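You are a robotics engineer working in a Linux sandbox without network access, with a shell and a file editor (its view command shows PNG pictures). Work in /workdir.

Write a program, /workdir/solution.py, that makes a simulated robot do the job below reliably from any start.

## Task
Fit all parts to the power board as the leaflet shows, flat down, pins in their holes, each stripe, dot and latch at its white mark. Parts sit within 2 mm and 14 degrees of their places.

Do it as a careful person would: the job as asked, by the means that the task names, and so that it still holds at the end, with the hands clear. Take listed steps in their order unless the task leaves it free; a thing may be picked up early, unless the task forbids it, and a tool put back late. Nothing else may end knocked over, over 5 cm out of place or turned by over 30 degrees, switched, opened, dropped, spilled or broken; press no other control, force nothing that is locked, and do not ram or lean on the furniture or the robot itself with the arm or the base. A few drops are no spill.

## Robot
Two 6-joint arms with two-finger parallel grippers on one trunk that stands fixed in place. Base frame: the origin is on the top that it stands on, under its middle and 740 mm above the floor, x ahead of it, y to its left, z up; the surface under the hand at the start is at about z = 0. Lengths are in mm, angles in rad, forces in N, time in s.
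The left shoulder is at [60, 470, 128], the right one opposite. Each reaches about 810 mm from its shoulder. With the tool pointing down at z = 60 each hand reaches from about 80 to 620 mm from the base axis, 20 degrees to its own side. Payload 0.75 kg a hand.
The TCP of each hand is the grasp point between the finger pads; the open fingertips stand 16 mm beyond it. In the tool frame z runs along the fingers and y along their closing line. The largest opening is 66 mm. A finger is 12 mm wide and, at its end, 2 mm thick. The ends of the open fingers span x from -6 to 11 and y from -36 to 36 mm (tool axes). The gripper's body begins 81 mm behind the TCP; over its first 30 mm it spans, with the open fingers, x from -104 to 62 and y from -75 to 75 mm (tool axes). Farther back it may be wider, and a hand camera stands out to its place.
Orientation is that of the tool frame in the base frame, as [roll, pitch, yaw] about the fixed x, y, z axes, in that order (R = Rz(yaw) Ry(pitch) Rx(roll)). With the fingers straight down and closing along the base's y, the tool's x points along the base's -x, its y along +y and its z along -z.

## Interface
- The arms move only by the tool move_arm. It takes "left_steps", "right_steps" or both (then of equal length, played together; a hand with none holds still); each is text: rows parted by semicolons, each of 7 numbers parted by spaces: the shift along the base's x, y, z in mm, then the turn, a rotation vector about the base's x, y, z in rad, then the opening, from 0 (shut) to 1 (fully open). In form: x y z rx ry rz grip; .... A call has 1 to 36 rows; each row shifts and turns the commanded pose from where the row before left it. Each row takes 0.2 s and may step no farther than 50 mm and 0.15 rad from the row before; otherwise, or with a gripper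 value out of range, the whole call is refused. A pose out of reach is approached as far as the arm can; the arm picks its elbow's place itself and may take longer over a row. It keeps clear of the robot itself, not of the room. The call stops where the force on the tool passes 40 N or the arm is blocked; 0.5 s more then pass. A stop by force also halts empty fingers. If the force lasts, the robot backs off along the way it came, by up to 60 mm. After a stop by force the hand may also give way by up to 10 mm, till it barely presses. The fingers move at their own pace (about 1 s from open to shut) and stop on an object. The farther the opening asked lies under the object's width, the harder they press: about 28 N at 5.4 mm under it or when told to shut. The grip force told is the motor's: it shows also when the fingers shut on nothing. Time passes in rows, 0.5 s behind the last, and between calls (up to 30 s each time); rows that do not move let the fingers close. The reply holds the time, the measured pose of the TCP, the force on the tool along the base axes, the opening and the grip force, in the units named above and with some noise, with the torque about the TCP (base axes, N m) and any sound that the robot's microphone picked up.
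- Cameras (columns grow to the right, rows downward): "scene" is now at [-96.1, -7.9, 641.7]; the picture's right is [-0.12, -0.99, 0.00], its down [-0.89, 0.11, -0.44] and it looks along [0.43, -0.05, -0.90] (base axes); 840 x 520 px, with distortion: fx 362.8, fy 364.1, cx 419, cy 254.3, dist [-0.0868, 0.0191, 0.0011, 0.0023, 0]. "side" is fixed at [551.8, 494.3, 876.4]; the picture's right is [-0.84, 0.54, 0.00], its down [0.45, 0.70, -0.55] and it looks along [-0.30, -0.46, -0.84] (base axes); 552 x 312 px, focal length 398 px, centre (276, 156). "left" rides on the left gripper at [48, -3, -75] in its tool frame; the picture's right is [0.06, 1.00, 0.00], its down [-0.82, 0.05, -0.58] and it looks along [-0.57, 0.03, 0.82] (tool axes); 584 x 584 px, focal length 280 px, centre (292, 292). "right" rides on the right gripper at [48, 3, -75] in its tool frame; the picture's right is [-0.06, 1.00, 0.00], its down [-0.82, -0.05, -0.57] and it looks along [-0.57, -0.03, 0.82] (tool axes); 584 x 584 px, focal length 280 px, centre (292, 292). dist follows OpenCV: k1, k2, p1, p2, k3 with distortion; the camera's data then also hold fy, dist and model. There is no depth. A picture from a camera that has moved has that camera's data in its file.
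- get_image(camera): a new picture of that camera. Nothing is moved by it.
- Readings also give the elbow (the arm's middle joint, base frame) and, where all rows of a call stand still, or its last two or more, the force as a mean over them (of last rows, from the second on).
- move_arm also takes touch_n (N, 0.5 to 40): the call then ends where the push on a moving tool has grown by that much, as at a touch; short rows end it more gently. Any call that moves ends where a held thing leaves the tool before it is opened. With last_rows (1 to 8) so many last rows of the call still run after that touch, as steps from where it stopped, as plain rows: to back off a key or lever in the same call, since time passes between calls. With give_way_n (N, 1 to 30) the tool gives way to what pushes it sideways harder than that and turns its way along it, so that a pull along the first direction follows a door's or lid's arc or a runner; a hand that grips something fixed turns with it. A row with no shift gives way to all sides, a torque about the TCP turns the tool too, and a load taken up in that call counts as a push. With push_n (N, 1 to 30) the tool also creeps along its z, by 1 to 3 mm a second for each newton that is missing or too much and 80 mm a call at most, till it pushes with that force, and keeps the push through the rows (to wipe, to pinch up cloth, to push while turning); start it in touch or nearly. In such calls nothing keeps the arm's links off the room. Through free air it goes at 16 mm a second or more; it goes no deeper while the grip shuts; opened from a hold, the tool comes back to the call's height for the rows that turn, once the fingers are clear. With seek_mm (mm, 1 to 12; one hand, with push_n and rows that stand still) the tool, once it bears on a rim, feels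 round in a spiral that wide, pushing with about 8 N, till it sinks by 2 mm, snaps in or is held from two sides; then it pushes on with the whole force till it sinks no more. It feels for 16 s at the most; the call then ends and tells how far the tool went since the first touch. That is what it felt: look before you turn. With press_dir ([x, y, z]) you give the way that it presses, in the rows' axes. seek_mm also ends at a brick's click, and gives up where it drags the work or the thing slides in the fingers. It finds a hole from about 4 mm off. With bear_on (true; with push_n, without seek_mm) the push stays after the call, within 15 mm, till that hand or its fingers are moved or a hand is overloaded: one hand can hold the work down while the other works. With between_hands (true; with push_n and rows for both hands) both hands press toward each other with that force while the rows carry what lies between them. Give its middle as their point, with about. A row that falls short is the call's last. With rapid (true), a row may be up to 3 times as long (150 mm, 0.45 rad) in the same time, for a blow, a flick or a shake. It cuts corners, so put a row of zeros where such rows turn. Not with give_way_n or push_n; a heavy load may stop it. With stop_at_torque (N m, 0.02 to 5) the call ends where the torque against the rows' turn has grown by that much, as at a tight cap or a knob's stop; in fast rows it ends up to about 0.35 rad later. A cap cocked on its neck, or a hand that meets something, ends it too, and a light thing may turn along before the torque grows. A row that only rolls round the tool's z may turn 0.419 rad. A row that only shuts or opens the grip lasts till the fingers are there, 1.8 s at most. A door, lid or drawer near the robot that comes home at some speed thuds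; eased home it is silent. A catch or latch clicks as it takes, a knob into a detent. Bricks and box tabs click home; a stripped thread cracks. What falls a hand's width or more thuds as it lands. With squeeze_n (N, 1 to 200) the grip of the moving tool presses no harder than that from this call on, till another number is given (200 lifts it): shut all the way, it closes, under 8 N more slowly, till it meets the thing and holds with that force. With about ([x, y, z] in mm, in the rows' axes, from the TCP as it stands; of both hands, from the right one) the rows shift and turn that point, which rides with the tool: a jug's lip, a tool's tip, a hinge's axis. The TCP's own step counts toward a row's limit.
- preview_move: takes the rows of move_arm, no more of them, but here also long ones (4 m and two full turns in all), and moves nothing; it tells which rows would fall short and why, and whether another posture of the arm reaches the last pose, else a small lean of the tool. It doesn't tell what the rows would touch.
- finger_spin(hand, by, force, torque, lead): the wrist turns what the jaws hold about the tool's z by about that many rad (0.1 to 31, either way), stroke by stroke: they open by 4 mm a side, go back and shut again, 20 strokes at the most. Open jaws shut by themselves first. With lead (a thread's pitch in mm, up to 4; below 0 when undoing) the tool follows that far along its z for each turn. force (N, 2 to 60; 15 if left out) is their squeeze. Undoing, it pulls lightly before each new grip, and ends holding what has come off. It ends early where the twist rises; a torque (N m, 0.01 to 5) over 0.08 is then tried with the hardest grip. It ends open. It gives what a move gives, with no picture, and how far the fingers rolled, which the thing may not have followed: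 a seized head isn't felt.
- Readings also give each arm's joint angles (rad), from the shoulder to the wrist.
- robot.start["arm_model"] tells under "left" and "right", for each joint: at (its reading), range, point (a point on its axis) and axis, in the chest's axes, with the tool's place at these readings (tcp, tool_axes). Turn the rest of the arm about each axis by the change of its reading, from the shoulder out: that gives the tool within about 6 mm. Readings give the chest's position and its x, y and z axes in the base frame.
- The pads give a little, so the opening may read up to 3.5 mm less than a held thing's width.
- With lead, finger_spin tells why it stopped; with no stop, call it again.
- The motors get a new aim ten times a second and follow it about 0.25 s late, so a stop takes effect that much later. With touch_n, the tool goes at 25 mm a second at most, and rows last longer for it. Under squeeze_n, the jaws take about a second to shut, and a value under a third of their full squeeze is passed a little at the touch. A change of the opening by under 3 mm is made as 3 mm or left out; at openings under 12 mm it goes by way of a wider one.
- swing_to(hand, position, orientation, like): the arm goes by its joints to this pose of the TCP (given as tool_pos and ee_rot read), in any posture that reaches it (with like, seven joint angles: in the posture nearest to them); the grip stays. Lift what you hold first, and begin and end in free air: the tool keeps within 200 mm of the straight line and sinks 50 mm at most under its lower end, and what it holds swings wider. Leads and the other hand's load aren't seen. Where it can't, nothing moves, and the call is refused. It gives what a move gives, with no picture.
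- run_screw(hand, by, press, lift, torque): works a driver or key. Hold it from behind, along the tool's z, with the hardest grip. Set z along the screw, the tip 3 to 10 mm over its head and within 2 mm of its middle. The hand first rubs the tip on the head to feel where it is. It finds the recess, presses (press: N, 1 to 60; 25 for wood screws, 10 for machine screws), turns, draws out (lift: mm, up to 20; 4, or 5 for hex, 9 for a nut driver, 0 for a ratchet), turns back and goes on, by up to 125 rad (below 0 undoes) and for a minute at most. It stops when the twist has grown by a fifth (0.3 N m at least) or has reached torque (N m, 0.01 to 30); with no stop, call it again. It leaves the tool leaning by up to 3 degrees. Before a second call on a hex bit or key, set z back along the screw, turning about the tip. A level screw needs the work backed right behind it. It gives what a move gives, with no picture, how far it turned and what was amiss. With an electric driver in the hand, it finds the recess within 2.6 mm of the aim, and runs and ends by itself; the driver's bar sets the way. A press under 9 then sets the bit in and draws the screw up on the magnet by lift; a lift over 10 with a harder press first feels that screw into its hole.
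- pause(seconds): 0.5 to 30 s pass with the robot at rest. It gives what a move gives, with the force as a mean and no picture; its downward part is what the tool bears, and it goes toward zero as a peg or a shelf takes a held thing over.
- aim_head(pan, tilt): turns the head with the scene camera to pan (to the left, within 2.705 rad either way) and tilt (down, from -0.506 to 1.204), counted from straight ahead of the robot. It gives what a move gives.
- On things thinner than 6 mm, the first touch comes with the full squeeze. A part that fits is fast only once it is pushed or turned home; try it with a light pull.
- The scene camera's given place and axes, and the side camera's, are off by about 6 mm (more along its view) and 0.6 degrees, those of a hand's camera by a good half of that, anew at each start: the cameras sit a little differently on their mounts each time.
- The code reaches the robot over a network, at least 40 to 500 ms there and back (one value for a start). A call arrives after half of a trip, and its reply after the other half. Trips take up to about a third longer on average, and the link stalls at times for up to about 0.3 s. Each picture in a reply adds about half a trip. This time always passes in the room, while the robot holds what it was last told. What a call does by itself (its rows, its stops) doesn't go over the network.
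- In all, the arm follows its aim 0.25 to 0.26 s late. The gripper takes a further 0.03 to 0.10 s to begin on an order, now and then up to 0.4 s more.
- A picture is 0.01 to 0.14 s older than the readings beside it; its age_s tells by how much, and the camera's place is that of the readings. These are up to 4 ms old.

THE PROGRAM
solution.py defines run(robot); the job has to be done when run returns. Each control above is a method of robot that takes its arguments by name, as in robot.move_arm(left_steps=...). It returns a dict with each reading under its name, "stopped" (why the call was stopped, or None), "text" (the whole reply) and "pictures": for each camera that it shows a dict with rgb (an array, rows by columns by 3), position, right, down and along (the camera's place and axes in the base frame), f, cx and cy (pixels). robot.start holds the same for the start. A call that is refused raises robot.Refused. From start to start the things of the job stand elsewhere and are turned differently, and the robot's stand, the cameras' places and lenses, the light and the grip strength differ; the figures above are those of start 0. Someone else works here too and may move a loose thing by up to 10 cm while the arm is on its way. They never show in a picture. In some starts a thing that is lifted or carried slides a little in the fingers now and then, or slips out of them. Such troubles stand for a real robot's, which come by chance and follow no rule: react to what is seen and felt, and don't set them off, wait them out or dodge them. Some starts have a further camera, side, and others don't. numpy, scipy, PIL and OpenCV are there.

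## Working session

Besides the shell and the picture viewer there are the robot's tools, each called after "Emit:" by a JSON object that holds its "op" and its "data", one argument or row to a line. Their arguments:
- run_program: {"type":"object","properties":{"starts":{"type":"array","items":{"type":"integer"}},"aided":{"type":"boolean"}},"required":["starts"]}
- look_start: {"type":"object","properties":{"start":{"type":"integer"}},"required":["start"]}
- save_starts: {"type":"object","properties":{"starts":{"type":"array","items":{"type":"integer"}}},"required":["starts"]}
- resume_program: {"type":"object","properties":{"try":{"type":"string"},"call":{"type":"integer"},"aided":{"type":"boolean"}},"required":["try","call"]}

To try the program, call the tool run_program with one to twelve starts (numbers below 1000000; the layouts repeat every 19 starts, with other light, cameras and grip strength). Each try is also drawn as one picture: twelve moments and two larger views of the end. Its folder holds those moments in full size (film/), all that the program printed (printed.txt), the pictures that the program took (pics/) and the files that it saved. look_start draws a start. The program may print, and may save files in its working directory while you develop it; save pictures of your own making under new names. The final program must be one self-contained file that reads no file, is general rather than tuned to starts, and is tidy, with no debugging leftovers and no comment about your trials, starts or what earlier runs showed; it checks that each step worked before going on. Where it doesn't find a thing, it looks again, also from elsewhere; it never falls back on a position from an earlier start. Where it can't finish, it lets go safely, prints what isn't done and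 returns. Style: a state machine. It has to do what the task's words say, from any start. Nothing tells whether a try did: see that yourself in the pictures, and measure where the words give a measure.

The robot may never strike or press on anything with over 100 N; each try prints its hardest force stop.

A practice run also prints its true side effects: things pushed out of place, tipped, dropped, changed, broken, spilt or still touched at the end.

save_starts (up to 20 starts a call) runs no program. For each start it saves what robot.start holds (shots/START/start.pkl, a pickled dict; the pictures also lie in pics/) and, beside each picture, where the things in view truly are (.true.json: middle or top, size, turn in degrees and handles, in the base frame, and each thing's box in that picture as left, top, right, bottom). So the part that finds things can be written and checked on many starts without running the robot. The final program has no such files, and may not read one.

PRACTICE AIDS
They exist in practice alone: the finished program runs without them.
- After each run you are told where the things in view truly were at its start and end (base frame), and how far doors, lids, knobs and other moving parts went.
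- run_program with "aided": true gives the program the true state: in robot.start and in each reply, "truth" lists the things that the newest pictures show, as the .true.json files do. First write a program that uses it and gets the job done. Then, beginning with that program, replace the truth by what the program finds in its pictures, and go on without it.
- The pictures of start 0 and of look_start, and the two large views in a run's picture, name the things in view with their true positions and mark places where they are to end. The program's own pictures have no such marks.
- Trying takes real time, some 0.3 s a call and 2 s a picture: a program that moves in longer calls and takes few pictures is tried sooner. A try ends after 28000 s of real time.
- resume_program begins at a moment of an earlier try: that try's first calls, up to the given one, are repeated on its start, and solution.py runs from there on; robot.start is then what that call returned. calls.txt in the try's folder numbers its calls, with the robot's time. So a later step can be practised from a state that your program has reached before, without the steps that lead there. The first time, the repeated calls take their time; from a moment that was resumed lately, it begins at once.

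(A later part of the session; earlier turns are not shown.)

View /workdir/tmp/a.png

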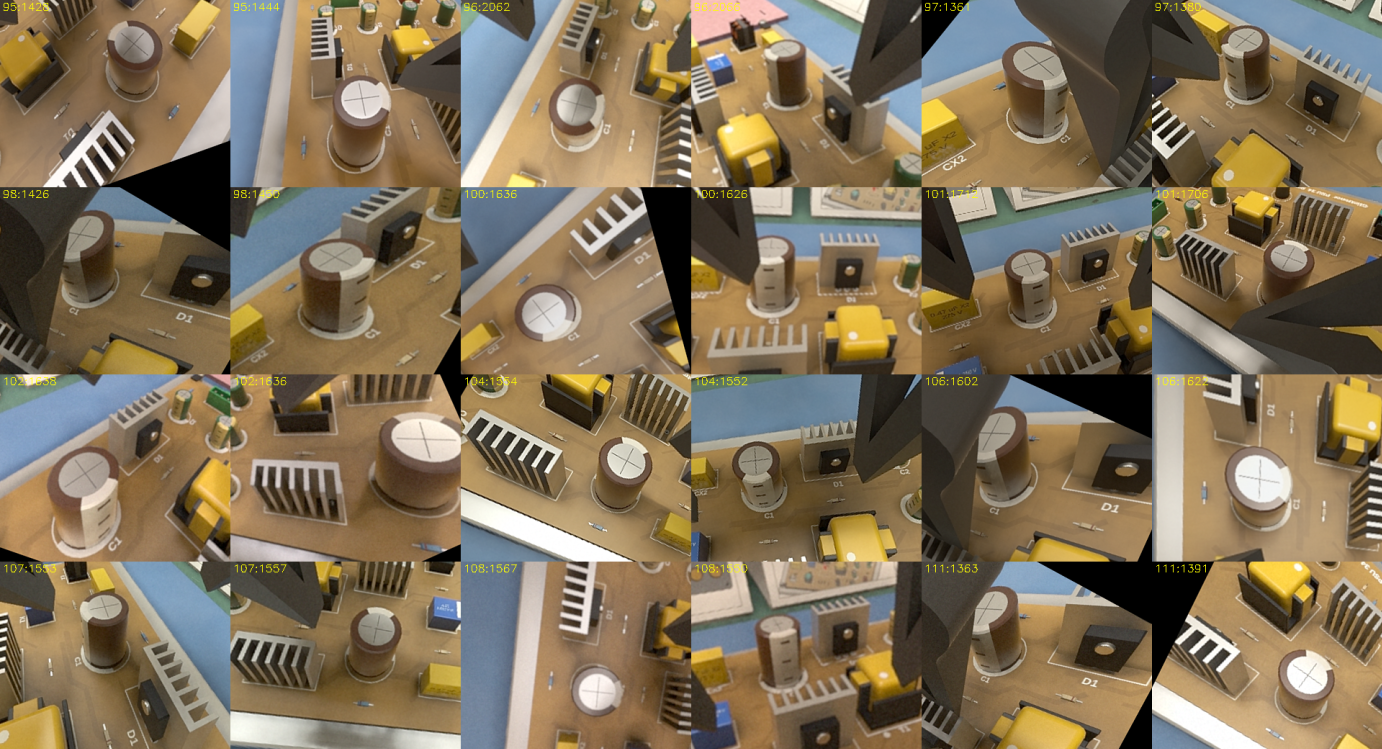

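```bash
cd /workdir; diff -r src tmp/src_029 && echo same; cat src/60_plan.py
```

```text
same


# ---------------------------------------------------------------- planning grips and rests

HOVER = 40.0  # how far from its goal the hand begins to go down
PICK_ROOM, BOARD_ROOM = 11.0, 7.0  # how much wider than a part the fingers open


def shortfall(value, wanted, scale, least):
    """A cost that grows as a value falls under what is wanted, and is endless under the least."""
    return np.where(value < least, np.inf, ((wanted - value).clip(0) / scale) ** 2)


def crowding(gaps, may_brush=False):
    """The cost of the hand's passing things so closely."""
    return shortfall(gaps, 4.5, 2.0, np.where(may_brush, -2.5, 1.2)) + 8 * (gaps < 1.2) + 3 * (1.2 - gaps).clip(0)


def grips_on(shape, frames, leans, asides, depths, slants=np.eye(3)):
    """Poses of the tool in the part's frame, and costs for how little of the part their pads cover.

    The fingers close along the frames' y, lean about it, and end so far beside and beyond the part's middle."""
    leaning, tips = ry(leans) @ DOWN, np.c_[asides, 0 * asides, depths]
    faces = np.sqrt(shape.size ** 2 @ frames ** 2) / 2 - 3
    faces[shape.round & (abs(frames[:, 2, 1]) < 0.5), 0] = 0
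    dots = np.transpose(grid((-1, 0, 1), [0], np.linspace(-1, 1, 15))) * faces[:, None] @ leaning - tips[:, None]
    inside, back = 5.5 - abs(dots[..., 0]), -dots[..., 2]
    costs = (shortfall(np.minimum(inside, back).max(1), 3.5, 1.5, 1.5)
             + shortfall((back * (inside > 0)).max(1), 6, 3, 2) + (depths / 10) ** 2 + (asides / 6) ** 2)
    R = frames @ leaning @ slants
    across = R[:, :, 1] @ (shape.hull - shape.middle).T
    tips += np.outer((across.max(1) + across.min(1)) / 2, EY) - (FINGER_X, 0, FINGER_TIP)
    return pose(R, shape.middle + np.einsum('nij,nj->ni', R, tips)), costs


def square_grips(shape, spin):
    """The grips that take a part squarely by two opposite sides: poses, costs and room."""
    leans = np.radians([10, 20, 30, 38, 44, 50, 60, 75, 90, 105, 120, 130, 136, 142, 150, 165])
    spins, leans, depths = grid(spin + np.arange(0, 6.2, np.pi / (4 if shape.round else 2)),
                                [0, *leans, *-leans, np.pi], (-7, -5, -3, -1.5, 0, 1.5, 3.5))
    grips, costs = grips_on(shape, rz(spins), leans, 0 * depths, depths)
    return grips[costs < np.inf], costs[costs < np.inf], np.full(np.isfinite(costs).sum(), PICK_ROOM)


def makeshift_grips(part, rng, count):
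    """Grips at random for a part that lies awkwardly: aslant, off its middle, narrow or by its ends."""
    shape, by_ends = part.shape, rng.random(count) < 0.3
    spins = rng.uniform(0, 2 * np.pi, count) if shape.round else rng.integers(0, 4, count) * np.pi / 2
    frames, leans = rz(spins) @ rx(by_ends * rng.choice([-0.5, 0.5], count) * np.pi), rng.uniform(-np.pi, np.pi, count)
    some = (frames @ ry(leans))[:, :, 2] @ part.pose[2, :3] > 0.55
    count = some.sum()
    slants = rng.normal(0, 0.2, (count, 3)) * (1, 0, 1) * rng.random((count, 1)) ** 0.5
    asides = rng.normal(0, shape.radius / 5, count)
    grips, costs = grips_on(shape, frames[some], leans[some], asides, rng.uniform(-0.6 * shape.radius, 4, count),
                            Rotation.from_rotvec(slants).as_matrix())
    rooms = rng.uniform(5, PICK_ROOM, count)
    hooking = 1 + 4 * ('connector' in shape.kind)  # a fingertip that presses on its pins may get caught between them
    costs += 1 + hooking * by_ends[some] + (lengths(slants) / 0.22) ** 2 + ((PICK_ROOM - rooms) / 4) ** 2
    return grips[costs < np.inf], costs[costs < np.inf], rooms[costs < np.inf]


def width_in(shape, grips):
    """The part's width between the fingers."""
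    return np.ptp(grips[..., :3, 1] @ shape.hull.T, axis=-1)


@dataclass
class Step:
    """An arm takes the part with this grip and opening, and brings it to the pose end."""
    arm: Arm
    grip: np.ndarray
    opening: float
    end: np.ndarray
    final: bool
    cost: float


class Planner:
    """Finds the cheapest chain of grips and rests that brings a part to its place.

    The stops are poses of the part: where it is, its place, and rests. The cost of having an arm at a stop
    with a grip is guessed at first, and checked against the room once a chain would use it."""
    REST, UNCHECKED = 3.0, 0.25

    def __init__(self, room, arms, part, place, holder=None, makeshift=None):
        """With a holder, the part is in that arm's hand; makeshift grips are tried for the first step."""
        self.room, self.arms, self.part, self.shape, self.holder = room, arms, part, part.shape, holder
        self.blocks, self.goals = room.blocks(part), range(1, 2 + self.shape.two_way)
        level = holder.tool[:3, :2].T @ part.pose[:3, :3] if holder else [np.cross(EZ, part.pose[2, :3])]
        x, y, _ = min(level, key=lambda axis: abs(axis[2]))
        self.spin = math.atan2(y, x) if self.shape.round else 0.0
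        square = square_grips(self.shape, self.spin)
        if holder:
            once = [inv(part.pose) @ holder.tool], [0], [PICK_ROOM]
        else:
            once = self.best_of(*makeshift) if makeshift else [column[:0] for column in square]
        self.begin(*(np.concatenate(columns) for columns in zip(square, once)))
        self.again = np.r_[square[1], np.full(len(once[1]), np.inf)].astype(np.float32)
        self.add(room.board @ place.pose @ pose(rz((np.array(self.goals) - 1) * np.pi)), BOARD_Z,
                 shortfall(-self.grips[:, 2, 2], 1, 1, 0.84) ** 0.5 * 30)

    def begin(self, grips, costs, rooms):
        self.grips, self.first, self.rooms, self.widths = grips, costs, rooms, width_in(self.shape, grips)
        self.stops, self.checked = self.part.pose[None], set()
        self.given = np.arange(len(grips)) >= len(grips) - bool(self.holder)
        self.costs = self.guess(self.stops, np.where(rooms + self.widths < FULL_OPENING, 0, np.inf)[None])

    def best_of(self, grips, costs, rooms):
        self.begin(grips, costs, rooms)
        for a in range(len(self.arms)):
            self.check(0, a)
        best = np.unique(np.argsort(self.costs[0] + costs)[:, :60])
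        return grips[best], costs[best], rooms[best]

    def hand(self, some, room):
        points, radii, spread = hand_balls()
        return points + spread * (self.widths[some] + room)[:, None, None], radii

    def guess(self, stops, bare):
        """The costs at these stops, given those that don't depend on the arm."""
        bare = bare + shortfall(-stops[:, 2, :3] @ self.grips[:, :3, 2].T, 1, 0.4, 0.55) + self.UNCHECKED
        stop, grip = np.nonzero(bare < np.inf)
        costs = np.full((len(stops), len(self.arms), len(self.grips)), np.inf, np.float32)
        for first in range(0, len(stop), 10000):
            s, g = stop[first:first + 10000], grip[first:first + 10000]
            for a, arm in enumerate(self.arms):
                costs[s, a, g] = bare[s, g] + arm.strain(arm.joints_for(stops[s] @ self.grips[g]))
        return costs

    def add(self, stops, floors, extra=0.0):
        points, radii = self.hand(slice(None), BOARD_ROOM)
        points = carry(self.grips, points)
        ups, which = np.unique((stops[:, 2] - np.outer(floors, [0, 0, 0, 1])).round(3), axis=0, return_inverse=True)
        bare = np.array([crowding((points @ up[:3] + up[3] - radii).min(1), self.given) for up in ups])[which]
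        self.stops, self.costs = np.r_[self.stops, stops], np.r_[self.costs, self.guess(stops, bare + extra)]

    def check(self, stop, a):
        arm, feasible = self.arms[a], np.flatnonzero(self.costs[stop, a] < np.inf)
        floor = self.room.floor_at(carry(self.stops[stop], self.shape.middle)) if stop else -100
        for some in np.split(feasible, range(300, len(feasible), 300)) if len(feasible) else ():
            tools = self.stops[stop] @ self.grips[some]
            points, radii = self.hand(some, BOARD_ROOM if stop in self.goals else self.rooms[some])
            points, out = carry(tools, points), way_out(tools)
            gaps = np.min([clearance(self.blocks, points, radii),
                           clearance(self.blocks, points + 15 * out[:, None], radii),
                           arm.limb_clearance(self.blocks, arm.joints_for(tools))], axis=0)
            extra = (crowding(gaps, self.given[some] | (not stop)) - self.UNCHECKED
                     - crowding((points[..., 2] - radii).min(1) - floor).clip(0, 10))
            if not stop:
                extra += 2 * np.sqrt(self.room.pinched(tools, self.widths[some] + self.rooms[some]))
            for failure in self.room.failures:
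                extra += 3 * np.exp(-(((tools - failure) / (0.4, 0.4, 0.4, 10)) ** 2).sum((1, 2)))
            self.costs[stop, a, some] += extra + 0.3 * arm.strain(arm.joints_for(moved(tools, HOVER * out)))
        self.checked.add((stop, a))

    def free_round(self, points):
        """How much room the part would have at these points of the floor."""
        things = self.room.fixtures() + [part.block for part in self.room.parts if part is not self.part]
        return np.min([block.distance(points + 6 * EZ) for block in things], axis=0) - self.shape.radius

    def spots(self, xs, ys, count):
        """Places of the station that are level, clear of other things and apart from each other."""
        points = carry(self.room.station, np.transpose(grid(xs, ys, [0])))
        points[:, 2] = self.room.floor_at(points)
        ring = (self.shape.radius + 2) * rz(np.arange(8) * np.pi / 4)[:, :, 0]
        level = (self.room.floor_at(points[:, None] + ring) == points[:, 2:]).all(1) & (points[:, 2] < BOARD_Z)
        for slit in self.room.slits:
            level &= slit.distance(points) > self.shape.radius
        free, distance = self.free_round(points), lengths(points - self.room.board[:3, 3])
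        merit = np.where(level & (free > 9), free.clip(0, 45) - 0.15 * distance, -np.inf)
        chosen = []
        while len(chosen) < count and merit.max() > -np.inf:
            chosen.append(points[merit.argmax()])
            merit[lengths(points - chosen[-1]) < 45] = -np.inf
        return chosen

    def add_rests(self, spots, downs, extra=0.0):
        """Adds the part's poses at these spots, with each of these directions of its own down."""
        stops, floors, middle = [], [], self.shape.middle
        for spot, down in itertools.product(spots, downs):
            R = rz(np.arange(12) * np.pi / 6) @ turn_onto(down, -EZ)
            stops += list(pose(R, spot + ((self.shape.hull - middle) @ down).max() * EZ - R @ middle))
            floors += [spot[2]] * len(R)
        if stops:
            self.add(np.array(stops), floors, extra)

    def add_slits(self):
        """Adds the poses in which the part stands on the foam with its pins in slits."""
        pins, stops, slack = np.insert(PINS[self.shape.kind], 2, 0, axis=1), [], []
        for slit, angle in itertools.product(self.room.slits, (0, np.pi)):
            T = slit.pose @ pose(rz(angle)) @ pose(p=-pins[0] * EY)
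            sunk = np.min([other.distance(carry(T, pins)) for other in self.room.slits], axis=0) < -0.6
            if sunk.all() and self.free_round(T[:3, 3]) > 0:
                stops.append(T)
                slack.append(slit.half[0] + pins[0, 0])
        pins_hidden = unit(carry(self.grips, self.arms[0].mount[:3, 3]) - self.shape.middle)[:, 2] > 0.45
        if stops:
            self.add(np.array(stops), np.full(len(stops), FOAM_Z),
                     shortfall(np.array(slack), 3.5, 3, 0)[:, None] + 6 * (pins_hidden & self.shape.blank))

    def chain(self):
        """The cost of the cheapest chain by what is known, and its stops, arms and grips."""
        rests, upright = self.costs[self.goals.stop:], self.stops[self.goals.stop:, 2, 2] > 0.9
        onward, from_rests = [self.costs[self.goals].min(0)], []
        for count in range(4 if len(rests) else 0):
            from_rests.append((rests + (onward[-1] + self.again)).min((1, 2)) + self.REST)
            from_rests[-1][upright & (not self.part.spun) if count else ~upright] = np.inf
            onward.append((rests + from_rests[-1][:, None, None]).min(0))
        taking = self.costs[0] + self.first
        if self.holder:
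            taking[:] = np.inf
            taking[self.arms.index(self.holder), -1] = 0
        totals = taking + onward
        totals[:2 if not self.part.spun else 0 if self.part.read else 1] = np.inf
        count, a, g = np.unravel_index(totals.argmin(), totals.shape)
        links = [(0, a, g)]
        for left in reversed(range(count)):
            stop = self.goals.stop + (rests[:, a, g] + from_rests[left]).argmin()
            links.append((stop, a, g))
            a, g = np.unravel_index((self.costs[stop] + onward[left] + self.again).argmin(), taking.shape)
            links.append((stop, a, g))
        return totals.min(), links + [(1 + self.costs[self.goals, a, g].argmin(), a, g)]

    def solve(self):
        while True:
            cost, links = self.chain()
            unchecked = {link[:2] for link in links[bool(self.holder):]} - self.checked
            if cost == np.inf or not unchecked:
                return cost, links
            for stop, a in unchecked:
                self.check(stop, a)

    def first_step(self):
        """The first step of the cheapest chain; its cost is endless if there is none."""
        cost, links = self.solve()
        foam = [spot for side in (-1, 1) for spot in
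                self.spots(FOAM_X + np.arange(-100, 101, 10), side * FOAM_Y + np.arange(-60, 61, 10), 6)]
        near = self.spots(np.arange(-200, -90, 10), np.arange(-150, 151, 10), 4)
        if cost > self.REST + 0.5:
            if self.shape.stands:
                self.add_rests(foam + near, [-EZ])
            else:
                self.add_slits()
            cost, links = self.solve()
        if cost > 2 * self.REST + 3:
            for down in (EX, -EX, EY, -EY, EZ):
                steady = any(down @ side > 0.5 for side in self.shape.sides)
                self.add_rests(near + foam[::3], [rz(self.spin) @ down], 0 if steady else 0.7)
            cost, links = self.solve()
        self.links = links #D
        stop, a, g = links[1]
        opening = self.widths[g] + self.rooms[g]
        return Step(self.arms[a], self.grips[g], opening, self.stops[stop], stop in self.goals, cost)


def plan(room, arms, part, place, rng):
    """The first step for a part that lies loose."""
    step = Planner(room, arms, part, place).first_step()
    for bearable, count in ((11, 30000), (24, 150000)):
        if step.cost > bearable:
            other = Planner(room, arms, part, place, makeshift=makeshift_grips(part, rng, count)).first_step()
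            step = min(step, other, key=lambda step: step.cost)
    return step
```

```bash
cd /workdir; cat src/70_job.py
```

```text
# ---------------------------------------------------------------- the job

# How far off the aim a part's pins are set down in each trial (mm): along the line of sight, across it and round.
TRIALS = [(0, 0, 0), (0, 0, 0), (1.5, 0, 0), (-1.5, 0, 0), (0, 1.5, 0.6), (0, -1.5, -0.6)]
# The same for a round part that has no mark to go by.
BLIND_TRIALS = [(0, 0, 0), (0, 0, 0), (0, 0, 1.3), (0, 0, -1.3), (1.5, 0, 0.6), (-1.5, 0, -0.6)]
SURVEY_SPOTS = [(120, 60), (130, 230), (120, 360), (-20, 370), (-160, 330), (-200, 200), (-190, 60)]


class Job:
    """The state machine. Each state is a method that does one step, checks it and gives the next state."""
    PATIENCE = 10  # setbacks over one place
    TIME_LIMIT = 5400  # s, after which no further part is taken up

    def __init__(self, robot):
        self.robot, self.rng, self.print = robot, np.random.default_rng(0), Print()
        self.faults = (Setback, robot.Refused, ValueError, cv2.error)  # the last two come of a fit that makes no sense
        self.arms = [Arm(robot, name) for name in SIDES]
        self.room = self.arm = self.place = self.part = self.step = self.views = None
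        self.hold = self.origin = None  # of a part that is held: its pose in the tool frame, and where it was taken
        self.glimpse = None  # how it looked when its pose in the fingers was last fixed
        self.misses = 0  # how often its pins did not drop in with this grip
        self.dropped = False  # whether it has left the fingers unasked
        self.shaken = False  # whether things may have moved since the last survey
        self.setbacks = collections.Counter()
        self.shunned = collections.defaultdict(list)  # for each kind, where a close look did not find it
        self.reviews = 0

    def run(self):
        state = self.prepare
        while state:
            note(state=state, job=self) #D
            try:
                state = state()
            except self.faults:
                note('SETBACK', state.__name__, *why()) #D
                self.setbacks[self.place] += 1
                state = self.recover if self.setbacks[self.place] < 2 * self.PATIENCE else self.finish

    # ------------------------------------------------------------ looking

    def use(self, arm):
        """Makes this arm the one at work, and parks the other."""
        if self.arm not in (None, arm):
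            self.arm.travel(self.room.blocks(), Arm.PARK)
        self.arm = arm

    def look_at(self, target, ranges, cost):
        """A view of the target from a posture that is free, easy and cheap by this cost of joints and eye."""
        arm, blocks = self.arm, self.room.blocks()
        wary = blocks + [slab(pose(), (2000, 2000), 35)]
        arm.grip = FULL_OPENING
        for count, stretch in ((700, 1.0), (4000, 1.2), (8000, 1.6)):
            q, eyes = arm.viewpoints(target, (ranges[0], stretch * ranges[1]), count)
            costs = arm.strain(q) + cost(np.nan_to_num(q), unit(eyes - target))
            for _ in range(5):
                k, _ = cheapest(costs, lambda some: np.where(arm.clearance(wary, q[some]) < AMPLE, np.inf, 0))
                if k is None:
                    break
                path = arm.route(blocks, q[k])
                if path is not None:
                    arm.move(path)
                    return arm.look()
                costs[k] = np.inf
        raise Setback('no view')

    def look_down_at(self, target):
        return self.look_at(target, (250, 280), lambda q, up: 0.15 * abs(q - self.arm.q).max(1) + 8 * (1 - up[:, 2]))

    def look_round(self, part, count, views=()):
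        """Close views of the part, each from another side and past the other parts."""
        views, target = list(views), part.middle

        def cost(q, up):
            alike = sum((up @ unit(view.pose[:3, 3] - target)).clip(0) ** 6 for view in views)
            return (0.2 * abs(q - self.arm.q).max(1) + 2.5 * alike + 8 * (0.75 - up[:, 2]).clip(0)
                    + 2 * self.room.hidden(part, up))

        while len(views) < count:
            views.append(self.look_at(target, (130, 160), cost))
        return views

    def sweep(self, arm):
        """Views from above of this arm's half of the work area."""
        self.use(arm)
        return [self.look_down_at(carry(self.room.station, (x, y * arm.side, 10))) for x, y in SURVEY_SPOTS]

    def seek_board(self, view):
        """The camera's pose over the board, which may be well off its guess, or None."""
        board, told, angles = self.room.board, view.pose, np.radians(np.arange(-9, 10, 3))
        _, found, scale = self.print.search(view, board, 60, angles, (0.88, 0.94, 1, 1.06, 1.13))
        found[:3, 3] = told[:3, 3] + (found[:3, 3] - told[:3, 3]) / scale
        view.pose = board @ inv(found) @ told
        points, _ = self.print.register(view, board, (20, 0.1))
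        camera, view.pose = inv(board) @ view.pose, told
        return camera if len(points) > 25 else None

    def track_board(self, view, near, reaches):
        """Corrects the board's pose by its print round this point; tells whether the print was seen."""
        for reach in reaches:
            board, count = self.print.track(view, self.room.board, near, reach)
            note(' board', count, gap(board @ inv(self.room.board) @ pose(p=near), pose(p=near))[[0, 1, 5]] * [1, 1, 57]) #D
            if count >= 3 + reach // 4:
                self.room.shift_board(board)
                return True
        return False

    def loose(self, kind):
        return [part for part in self.room.parts if part.shape.kind == kind and not part.place]

    def open_places(self):
        return [place for place in PLACES if all(part.place != place for part in self.room.parts)]

    def discover(self, chart, kind, count, *barred):
        known = [part.block for part in self.room.parts] + self.room.fixtures() + self.shunned[kind] + list(barred)
        found = chart.find(shapes()[kind], count, known, self.rng)
        note('found', kind, [(p.shape.kind[:7], round(p.quality, 1), p.middle.round()) for p in found]) #D
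        self.room.parts += found

    # ------------------------------------------------------------ states: getting to know the place

    def prepare(self):
        """Parks the arms, and finds the board and the station with the head's camera."""
        for arm in self.arms:
            arm.swing(Arm.PARK)
        self.arm = None
        for pan, tilt in ((0, 1.1), (0.3, 1.0), (-0.3, 1.0), (0, 0.85)):
            self.robot.aim_head(pan=pan, tilt=tilt)
            view = View(self.robot.get_image(camera='scene')['pictures']['scene'])
            score, board, _ = self.print.search(view, pose(p=(310, 0, BOARD_Z)), 180, np.radians(np.arange(0, 360, 4)))
            if score > 0.6:
                view.gain = balance([view], board)
                station, share = find_station([view], 2.0, np.radians(np.arange(-20, 21)))
                if share > 0.6:
                    self.room = Room(station, board)
                    return self.calibrate
        raise Setback('the board is not to be seen')

    def calibrate(self):
        """Learns where the hands truly are from their views of the board, and surveys the parts."""
        sightings, views = [], {}
        for arm in self.arms:
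            self.use(arm)
            mine = []

            def cost(q, up):
                apart = lengths((q[:, None] - [view.q for view in mine + [arm]]) * [2, 1, 1, 1, 1, 0.6]).min(1)
                return 0.5 * abs(q - arm.q).max(1) - apart.clip(0, 1.2) * bool(mine) + 3 * (0.75 - up[:, 2]).clip(0)

            for _ in range(14):
                target = carry(self.room.board, self.rng.uniform(-1, 1, 3) * (50, 30, 0))
                view = self.look_at(target, (230, 270) if len(mine) < 2 else (170, 240), cost)
                camera = self.seek_board(view)
                if camera is not None:
                    mine.append(view)
                    sightings.append((arm, view.q, camera))
                    self.room.board, misses = calibrate(self.arms, sightings, self.room.board)
                    if (misses[-len(mine):] < 3 + 2 * self.setbacks[None]).sum() >= 8:
                        break
            else:
                raise Setback('the arm could not be measured')
            note('calibrated', arm.name, misses.round(1)) #D
            arm.gain = balance(mine, self.room.board)
            views[arm] = mine + self.sweep(arm)
        for arm, view in ((arm, view) for arm in views for view in views[arm]):
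            view.tool, view.gain = arm.tool_at(view.q), arm.gain
            view.pose = view.tool @ arm.mount
        self.views = sum(views.values(), [])
        self.print.learn(self.views, self.room.board)
        self.room.bench = self.room.station = self.station_in(self.views)
        return self.survey

    def station_in(self, views):
        return find_station(views, 1.0, yaw_of(self.room.station) + np.radians(np.arange(-6, 6.1, 0.25)))[0]

    def survey(self):
        """Finds the foams' slits in the views, and the parts that are not yet known."""
        views, self.views, self.shaken = self.views, None, False
        self.room.slits = [slit for side in SLITS for slit in find_slits(views, self.room.station, side)]
        chart = Chart(self.room, views)
        unlikely = [Block(self.room.board, (*BOARD_HALF + 14, 60)), slab(pose(), (50, 900), 100, (-25, 0))]
        barred = [] if self.place else unlikely
        for kind in KINDS:
            lacking = sum(place.kind == kind for place in self.open_places()) - len(self.loose(kind))
            if lacking > 0:
                self.discover(chart, kind, lacking, *barred)
        return self.choose

    def resurvey(self):
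        """Looks over the whole work area again, for the mat, the board and the parts may have moved."""
        self.shaken = False
        arms = sorted(self.arms, key=lambda arm: arm is not self.arm)
        self.views = [view for arm in arms for view in self.sweep(arm)]
        before = self.room.station #D
        self.room.shift_station(self.station_in(self.views))
        note('station moved', gap(self.room.station, before)[[0, 1, 5]] * [1, 1, 57]) #D
        middle = self.room.board[:3, 3]
        view = self.look_down_at(middle)
        self.views.append(view)
        if not self.track_board(view, middle, [12]):
            before = self.room.board
            self.room.shift_board(self.print.search(view, before, 120, np.radians(np.arange(-45, 46, 3)))[1])
            if not self.track_board(view, middle, [12]):
                self.room.shift_board(before)
        self.track_board(view, middle, [3])
        return self.survey

    # ------------------------------------------------------------ states: one part

    def choose(self):
        """Takes the next place of the leaflet, and the nearest part for it."""
        places = [place for place in self.open_places() if self.setbacks[place] < self.PATIENCE]
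        if self.arm.reply['time_s'] > self.TIME_LIMIT:
            return self.finish
        if not places:
            return self.review
        self.place = places[0]
        if self.shaken:
            return self.resurvey
        kind, seat = self.place.kind, (self.room.board @ self.place.pose)[:3, 3]
        doubtful = [part for part in self.room.parts if not part.named and {kind, part.shape.kind} <= set(ALIKE)]

        def dislike(part):
            off_board = self.room.floor_at(part.middle) < BOARD_Z
            return norm(part.middle - seat) - 300 * part.named + 150 * part.troubles * off_board

        self.part = min(self.loose(kind) or doubtful, key=dislike, default=None)
        return self.examine if self.part else self.search

    def shun(self):
        """Keeps in mind that the part is not to be had at this spot."""
        self.shunned[self.part.shape.kind].append(Block(pose(p=self.part.middle), (8, 8, 40)))
        return self.search

    def search(self):
        """Looks for a part that is not where it was: round that spot first, then everywhere."""
        kind = self.place.kind
        if self.part:
            spot = self.part.middle
            self.room.parts.remove(self.part)
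            self.part, before = None, len(self.loose(kind))
            views = [self.look_down_at(spot * (1, 1, 0) + shift) for shift in 60 * rz(np.arange(3) * 2.1)[:, :, 0]]
            self.discover(Chart(self.room, views), kind, 1)
            if len(self.loose(kind)) > before:
                return self.choose
        else:
            self.shunned[kind].clear()
        self.setbacks[self.place] += 1
        wanted, least = {place.kind for place in self.open_places()}, 1.6 + 0.4 * self.setbacks[self.place]
        self.room.parts = [part for part in self.room.parts
                           if part.place or part.shape.kind in wanted and (part.named or part.quality > least)]
        return self.resurvey

    def examine(self):
        """Finds from close by how the part lies."""
        part, shape = self.part, self.part.shape
        step = plan(self.room, self.arms, part, self.place, self.rng)
        self.use(step.arm if step.cost < np.inf else self.arms[int(part.middle[1] < 0)])
        views = self.look_round(part, 3)
        if (norm(part.middle - carry(self.room.board @ self.place.pose, shape.middle)) < 18
                and self.seated(part, self.place, views)):
            part.place, part.named = self.place, True
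            return self.choose
        floor, guesses = self.room.floor_round(part.middle), [part.pose]
        for count in (3, 4):
            views = self.look_round(part, count, views)
            seen = identify(views, shape, part.middle, 12, floor, self.rng, guesses, rivals=not part.named)
            note('examined', seen.shape.kind, 'q %.1f tilt %.0f' % (seen.quality, np.degrees(np.arccos(seen.pose[2, 2]))), #D
                 seen.middle, 'moved', seen.middle - part.middle, '%.0f' % np.degrees(turned_by(shape, seen.pose, part.pose)), 's %.1f' % seen.sharpness, fit=(seen.shape.kind, seen.pose, count)) #D
            if not 1.2 < seen.sharpness < SHARP - 0.2:
                break
            guesses.append(seen.pose)
        if seen.sharpness < 2.2 - 0.15 * self.setbacks[self.place] or seen.quality < seen.shape.poor - 1.2:
            self.setbacks[self.place] += 1
            return self.shun
        upright, part.spun = seen.pose[2, 2] > 0.8, True
        if seen.shape.blank and upright:
            slit = min(self.room.slits, key=lambda slit: slit.distance(seen.pose[:3, 3]))
            part.spun = slit.distance(seen.pose[:3, 3]) < 1.5
            seen.pose = pose(turn_onto(EZ, seen.pose[:3, 2]) @ slit.pose[:3, :3], seen.pose[:3, 3])
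        part.shape, part.pose, part.quality, part.named, part.read = seen.shape, seen.pose, seen.quality, True, upright
        self.room.cloth = cloth_round(part, views)
        note(' cloth', len(self.room.cloth)) if len(self.room.cloth) else 0 #D
        return self.grasp if part.shape.kind == self.place.kind else self.choose
< truncated lines 287-342 >
    def draw_out(self):
        """Raises the part a little. Where the foam clings to it, a pull too light to lift the mat works it free."""
        arm, start, clings = self.arm, self.arm.tool[2, 3], False
        arm.line(moved(arm.tool, 7 * EZ))
        for _ in range(120):
            clings = clings or arm.force[2] < -9.5
            if clings:
                self.shaken = True
                arm.rest(15)
            note(' draw %.1f' % (arm.tool[2, 3] - start), arm.force, arm.opening) #D
            if not self.holding():
                raise Setback('it slipped out')
            if arm.tool[2, 3] - start > (8 if clings else 4.5) and arm.force[2] > -7.5:
                arm.feel()
                return self.lift
            step = (0.4 * (12 * EZ + arm.force)).clip((-1, -1, -5), (1, 1, 5)) if clings else 3 * EZ
            arm.play([np.r_[step, 0, 0, 0]])
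        arm.set_grip(arm.opening + PICK_ROOM)
        self.hold = None
        raise Setback('it is stuck')

    def lift(self):
        """Lifts the part, and sees how it sits in the fingers."""
        self.arm.line(moved(self.arm.tool, (self.origin[2, 3] + HOVER - self.part.pose[2, 3]) * EZ))
        self.see_spin(self.arm.look())
        return self.carry

    def holding(self):
        """Whether the part is still between the fingers; if so, the room is told where it is."""
        if self.hold is not None and self.arm.opening < 5:
            self.hold, self.dropped = None, True
        if self.hold is None:
            self.arm.load = np.zeros((0, 3))
        else:
            self.arm.load, self.part.pose = carry(self.hold, self.part.shape.hull), self.arm.tool @ self.hold
        return self.hold is not None

    def see_hold(self, view):
        """Corrects by a view how the part sits in the fingers; gives how it seems to sit now."""
        if not self.holding():
            raise Setback('it slipped out')
        shape, tool, guess = self.part.shape, self.arm.tool, self.part.pose
        fit = follow([view], shape, guess, GRIPPED, tool[:3, :3], held=True)
        note(' hold q %.1f' % fit.quality, np.kron(np.eye(2), tool[:3, :3].T) @ gap(fit.pose @ pose(p=shape.middle), guess @ pose(p=shape.middle)) * [1, 1, 1, 57, 57, 57], 'open %.1f' % self.arm.opening, fit=(shape.kind, fit.pose, 1)) #D
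        if self.glimpse and self.glimpse.matches(view):
            return inv(tool) @ fit.pose
        fit = slipped(view, shape, fit, 2.55 - 0.5 * self.misses)
        if not self.glimpse or lengths(carry(fit.pose, shape.hull) - carry(guess, shape.hull)).mean() > 1.2:
            self.hold = inv(tool) @ fit.pose
            self.holding()
        self.glimpse = Glimpse(view, carry(fit.pose, shape.hull))
        return inv(tool) @ fit.pose

    def see_spin(self, view):
        """As see_hold; a round part that was taken lying may have rolled, which its stripe or its pins tell."""
        shape, T = self.part.shape, self.arm.tool @ self.see_hold(view)
        if not self.part.read and (shape.sleeve or shape.round and self.misses):
            patch = Patch(view, shape, carry(T, shape.middle), 4, held=True)
            scores = patch.stripe_scores(T) if shape.sleeve else patch.pin_scores(T)
            best = np.argmax(scores + 1.2 * np.cos(SPINS))
            note(' spin %.0f %.1f %.1f' % (np.degrees(wrap(SPINS[best])), scores[best], scores[0])) #D
            if scores[best] > max(2.5, scores[0] + 1.5) + shape.blank:
                note(' respun') #D
                self.hold = self.hold @ pose(rz(SPINS[best]))
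                self.holding()

    def carry(self):
        """Decides where the held part goes, and brings it over there."""
        arm, part = self.arm, self.part
        if self.misses >= 2:
            part.read, part.spun = False, part.spun and self.step.final
        self.step = Planner(self.room, self.arms, part, self.place, arm).first_step()
        note('carry', 'cost %.1f' % self.step.cost, 'final' if self.step.final else 'rest %.0f' % self.step.end[2, 2], self.step.end[:3, 3]) #D
        if self.step.cost == np.inf:
            self.room.failures.append(self.origin @ inv(self.hold))
            self.step.end = self.origin
        self.hover(self.step.end)
        if self.step.cost == np.inf:
            return self.set_down
        if self.step.final:
            return self.insert
        return self.stand if self.step.end[2, 2] > 0.9 and not part.shape.stands else self.set_down

    def hover(self, end):
        self.arm.travel(self.room.blocks(self.part), self.arm.joints_for(moved(end @ inv(self.hold), HOVER * EZ)))

    def let_go(self, room):
        """Takes the push off the part, opens the fingers by this much and draws them clear."""
        arm, rise = self.arm, min((self.arm.force[2] - 3) / 2.2, 5)
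        if rise > 0.5:
            arm.play([np.r_[0, 0, rise, 0, 0, 0]])
        if not self.holding():
            raise Setback('it slipped out')
        before = arm.tool
        arm.set_grip(width_in(self.part.shape, inv(self.hold)) + room)
        self.hold = None
        self.holding()
        arm.feel()
        note(' opened %.1f' % rise, gap(arm.tool, before)[:3], arm.force, arm.edge) #D
        for height in (12, HOVER):
            arm.line(moved(before, height * way_out(before)))
            note(' lifted', gap(arm.tool, moved(before, height * way_out(before))) * [1, 1, 1, 57, 57, 57]) #D

    def way_to(self, end, view):
        """The tool's pose at which the held part would be at end, and the part's way there."""
        hold = self.see_hold(view)
        note(' miss', gap(self.arm.tool @ hold, end) * [1, 1, 1, 57, 57, 57], self.arm.reply[self.arm.name + '_wrist_force']) #D
        return end @ inv(hold), gap(end, self.arm.tool @ hold)[:3]

    def set_down(self):
        """Rests the part on a floor, so that it can be taken another way."""
        arm, end = self.arm, self.step.end
        arm.line(moved(self.way_to(end, arm.look())[0], 14 * EZ))
        drop = gap(self.way_to(end, arm.look())[0], arm.tool)[2] - 0.7
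        arm.lower(moved(arm.tool, drop * EZ))
        note(' down', gap(arm.tool @ self.hold, end) * [1, 1, 1, 57, 57, 57], arm.reply[arm.name + '_wrist_force']) #D
        self.let_go(PICK_ROOM)
        self.setbacks[self.place] += 0.5
        return self.choose

    def touch_down(self, way):
        """Presses lightly till the part's pins bear or are in; gives the way that is then left."""
        for _ in range(3):
            self.arm.press(2)
            left = way()
            if -left[2] < PIN_LENGTH + 0.6:
                break
        return left

    def feed(self, aim):
        """Sets the part's pins on their holes, slides them over these till they drop in, and pushes it home.

        Later trials begin a little off the aim."""
        arm, shape = self.arm, self.part.shape
        sunk = 1.2 if shape.round else 1.8  # no higher than this over its place, the part has its pins in
        for trial, (along, across, twist) in enumerate(BLIND_TRIALS if shape.blank else TRIALS):
            spin = pose(rz(twist * shape.round / norm(PINS[shape.kind][0])))
            above = moved(aim(spin)[0], 17 * EZ)
            if twist and arm.strain(arm.joints_for(above)) == np.inf:
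                continue
            arm.line(above)
            sight = unit(self.part.middle - carry(arm.tool, arm.mount[:3, 3]))
            aside = rz(math.atan2(sight[1], sight[0])) @ (along, across, 0)
            for height in (8, 2):
                arm.nudge(aim(spin)[1] + height * EZ + aside)
            way, lag = self.touch_down(lambda: aim(spin)[1]), np.zeros(3)
            if -way[2] > sunk:
                on_pins = -way[2] > (1.8 if shape.round and trial else 3)
                deeper = on_pins * sight * np.clip(0.7 * (way[2] + PIN_LENGTH - 0.3) / sight[2], -2.5, 2.5)
                self.hold = inv(arm.tool) @ moved(arm.tool @ self.hold, deeper)
                shift, start = way - deeper + 2.2 * unit((way - deeper) * (1, 1, 0)), arm.tool
                arm.press(1.5, shift)
                way, lag = aim(spin)[1], shift - gap(arm.tool, start)[:3]
            if -way[2] < sunk:
                note('in after', along, across, lag) #D
                return arm.play([np.r_[-0.15 * lag[:2], 0, 0, 0, 0]] * 4, push_n=7, press_dir=[0, 0, -1])
            note('trial failed') #D
            self.glimpse = None
            arm.feel()
            arm.line(moved(arm.tool, 30 * EZ))
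        self.shaken |= not self.step.final
        raise Setback('the pins did not drop in')

    def stand(self):
        """Stands the part in a slit of the foam, so that it can be taken from above."""
        self.feed(lambda spin: self.way_to(self.step.end @ spin, self.arm.look()))
        self.let_go(PICK_ROOM)
        self.setbacks[self.place] += 0.5
        return self.choose

    def insert(self):
        """Puts the part into its holes, by the print round them."""
        on_board, looks = inv(self.room.board) @ self.step.end, itertools.count()

        def aim(spin):
            view, first = self.arm.look(), not next(looks)
            if not self.track_board(view, carry(self.room.board, on_board[:3, 3]), (3, 12)[:1 + first]) and first:
                self.shaken = True
                raise Setback('the print is not to be seen')
            return self.way_to(self.room.board @ on_board @ spin, view)

        self.feed(aim)
        self.let_go(BOARD_ROOM)
        return self.check

    def seated(self, part, place, views):
        """Whether the part is flat down at this place, the right way round; in doubt, more views are taken."""
        shape, seat = part.shape, self.room.board @ place.pose
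        if shape.two_way and seat[:3, 0] @ part.pose[:3, 0] < 0:
            seat = seat @ pose(rz(np.pi))
        others = [carry(other.pose, other.shape.hull) for other in self.room.parts if other.place and other is not part]
        for count in (len(views), len(views) + 2):
            plain = [view.without(others, carry(seat, shape.hull)) for view in self.look_round(part, count, views)]
            free = locate(plain, shape, carry(seat, shape.middle), 3, BOARD_Z, self.rng, [seat])
            tight = follow(plain, shape, seat, SEATED, floor=BOARD_Z)
            reversed_ = free.pose[2, 2] > 0.9 and not shape.blank and turned_by(shape, free.pose, seat) > 0.6
            fit = tight if tight.sharpness > free.sharpness - 0.15 and not reversed_ else free
            miss = gap(fit.pose @ pose(p=shape.middle), seat @ pose(p=shape.middle))
            note('CHECK', place.label, 'q %.1f tight %.1f' % (free.quality, tight.quality), miss * [1, 1, 1, 57, 57, 57], gap(free.pose @ pose(p=shape.middle), seat @ pose(p=shape.middle)) * [1, 1, 1, 57, 57, 57], 's %.1f %.1f' % (free.sharpness, tight.sharpness), fit=(shape.kind, fit.pose, len(plain))) #D
            if fit.sharpness > SHARP or tight.sharpness < 1.5:
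                break
        if fit.sharpness < SHARP - 0.3 or fit.quality < shape.poor - 1.5:
            return False
        part.pose = fit.pose
        return not reversed_ and max(norm(miss[:2]), miss[2]) < 1.8 and turned_by(shape, fit.pose, seat, False) < 0.22

    def check(self):
        """Makes sure that the part sits as it should."""
        if not self.seated(self.part, self.place, self.look_round(self.part, 2, [self.arm.look()])):
            raise Setback('it does not sit right')
        self.part.place = self.place
        return self.choose

    # ------------------------------------------------------------ states: setbacks and the end

    def recover(self):
        """Gets the hand clear, and takes the work up again."""
        if self.room is None or not self.room.parts and self.place is None:
            return self.prepare
        arm = self.arm
        if arm.reply['stopped']:
            self.shaken = True
            self.room.failures.append(arm.tool)
        arm.rest(0.5)
        arm.feel()
        if arm.clearance(self.room.blocks(*[self.part] * self.holding()), arm.q) < AMPLE:
            arm.line(moved(arm.tool, HOVER * way_out(arm.tool)))
        if self.part:
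            self.part.troubles += 1
        if self.holding():
            if self.step:
                self.misses, self.glimpse = self.misses + 1, None
                self.room.failures.append(self.step.end @ inv(self.hold))
            self.see_spin(arm.look())
            return self.carry
        if self.part in self.room.parts and not self.part.named:
            return self.shun
        dropped, self.dropped = self.dropped, False
        return self.search if dropped else self.choose

    def review(self):
        """Looks at all fitted parts once more, and gives the places that are still open another turn."""
        self.reviews += 1
        if self.reviews > 3:
            return self.finish
        views = []
        for part in sorted((part for part in self.room.parts if part.place), key=lambda part: part.middle[1]):
            plain = [view for view in views if norm(view.pose[:3, 3] - part.middle) < 190
                     and self.room.hidden(part, unit(view.pose[:3, 3] - part.middle)[None])[0] < 0.2]
            mine = self.look_round(part, 2, views_of(plain, part.middle, part.shape.radius, 3))
            views += [view for view in mine if view not in views]
            if not self.seated(part, part.place, mine):
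                part.place = None
        for place in self.open_places():
            self.setbacks[place] = min(self.setbacks[place], self.PATIENCE / 2)
        return self.choose if self.open_places() else self.finish

    def finish(self):
        """Puts back what is still held, parks the arm and tells what isn't done."""
        if self.arm and self.holding():
            with contextlib.suppress(*self.faults):
                self.hover(self.origin)
            with contextlib.suppress(*self.faults):
                self.arm.play([np.r_[-8 * EZ, 0, 0, 0]] * 36, touch_n=6)
            with contextlib.suppress(*self.faults):
                self.let_go(PICK_ROOM)
        if self.arm:
            with contextlib.suppress(*self.faults):
                self.arm.travel(self.room.blocks(), Arm.PARK)
        undone = [place.label for place in (self.open_places() if self.room else PLACES)]
        print('Not fitted: ' + ', '.join(undone) if undone else 'All parts are fitted.')


def squared(shape, hold):
    """How a part that lay so between the open fingers sits once they have shut on it."""
    closing = hold[1, :3]
    if shape.round and abs(closing[2]) < 0.7:
        normal = unit(closing * (1, 1, 0))
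    else:
        normal = np.sign(closing) * (abs(closing) == abs(closing).max())
    R = turn_onto(hold[:3, :3] @ normal, EY) @ hold[:3, :3]
    across = (shape.hull - shape.middle) @ R[1]
    middle = carry(hold, shape.middle) * (1, 0, 1) - EY * (across.max() + across.min()) / 2
    return pose(R, middle - R @ shape.middle)


def run(robot):
    Job(robot).run()
```

```bash
cd /workdir; cat dev/sb.sh; cat dev/lg.sh 2>/dev/null || cat lg.sh; cat tmp/z2.py
```

```text
#!/bin/bash
for d in /workdir/runs/$1_start${2:-*}; do echo "$(basename $d) $(grep ' == ' $d/out.txt | tail -1 | cut -d' ' -f1,3-)"; awk '/ == /{pl=$4} /SETBACK|CRASH/{$2=""; gsub(/; the commanded.*/,""); printf "%s[%s]; ",substr($0,1,70),pl} / == (shun|review)/{printf "%s %s[%s]; ",$1,$3,pl} END{print ""}' $d/out.txt | sed -E 's/ +/ /g; s/the pins did not drop in/nodrop/g; s/it does not sit right/nosit/g'; done
#!/bin/bash
# lg.sh RUN FROM TO
awk -v a=$2 -v b=$3 '$1>=a && $1<=b' /workdir/runs/$1/out.txt | grep -v -E " (lifted|opened) " | sed -E 's/ +/ /g; s/\[ /[/g; s/np.float64//g; s/array//g; s/ cpu=.*//' | awk '/ hold /{h=$4; next} / slip\? /{h=h">"$4; next} / board /{b=$3; next} / miss /{print $0, "q",h,b; b=""; next} / == /{printf "%s%s ",$3,($3=="examine"?" "$4:""); next} {print}' | cut -c1-170
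from rv import *
for run,n in (('026_start57',341),('027_start66',287),('028_start76',235),('028_start84',410),('027_start70',2020),('027_start77',1865)):
    R=list(records(run)); job=job_at(run,R,n); out=[]
    for k in range(3):
        st=plan(job.room,job.arms,job.part,job.place,np.random.default_rng(k))
        out.append('%s %.1f cl %s tilt %.0f'%(st.arm.name[0],st.cost,st.grip[:3,1].round(1),np.degrees(np.arccos(-(job.part.pose@st.grip)[2,2]))))
    print(run,job.part.shape.kind,job.part.middle.round(),out)
```

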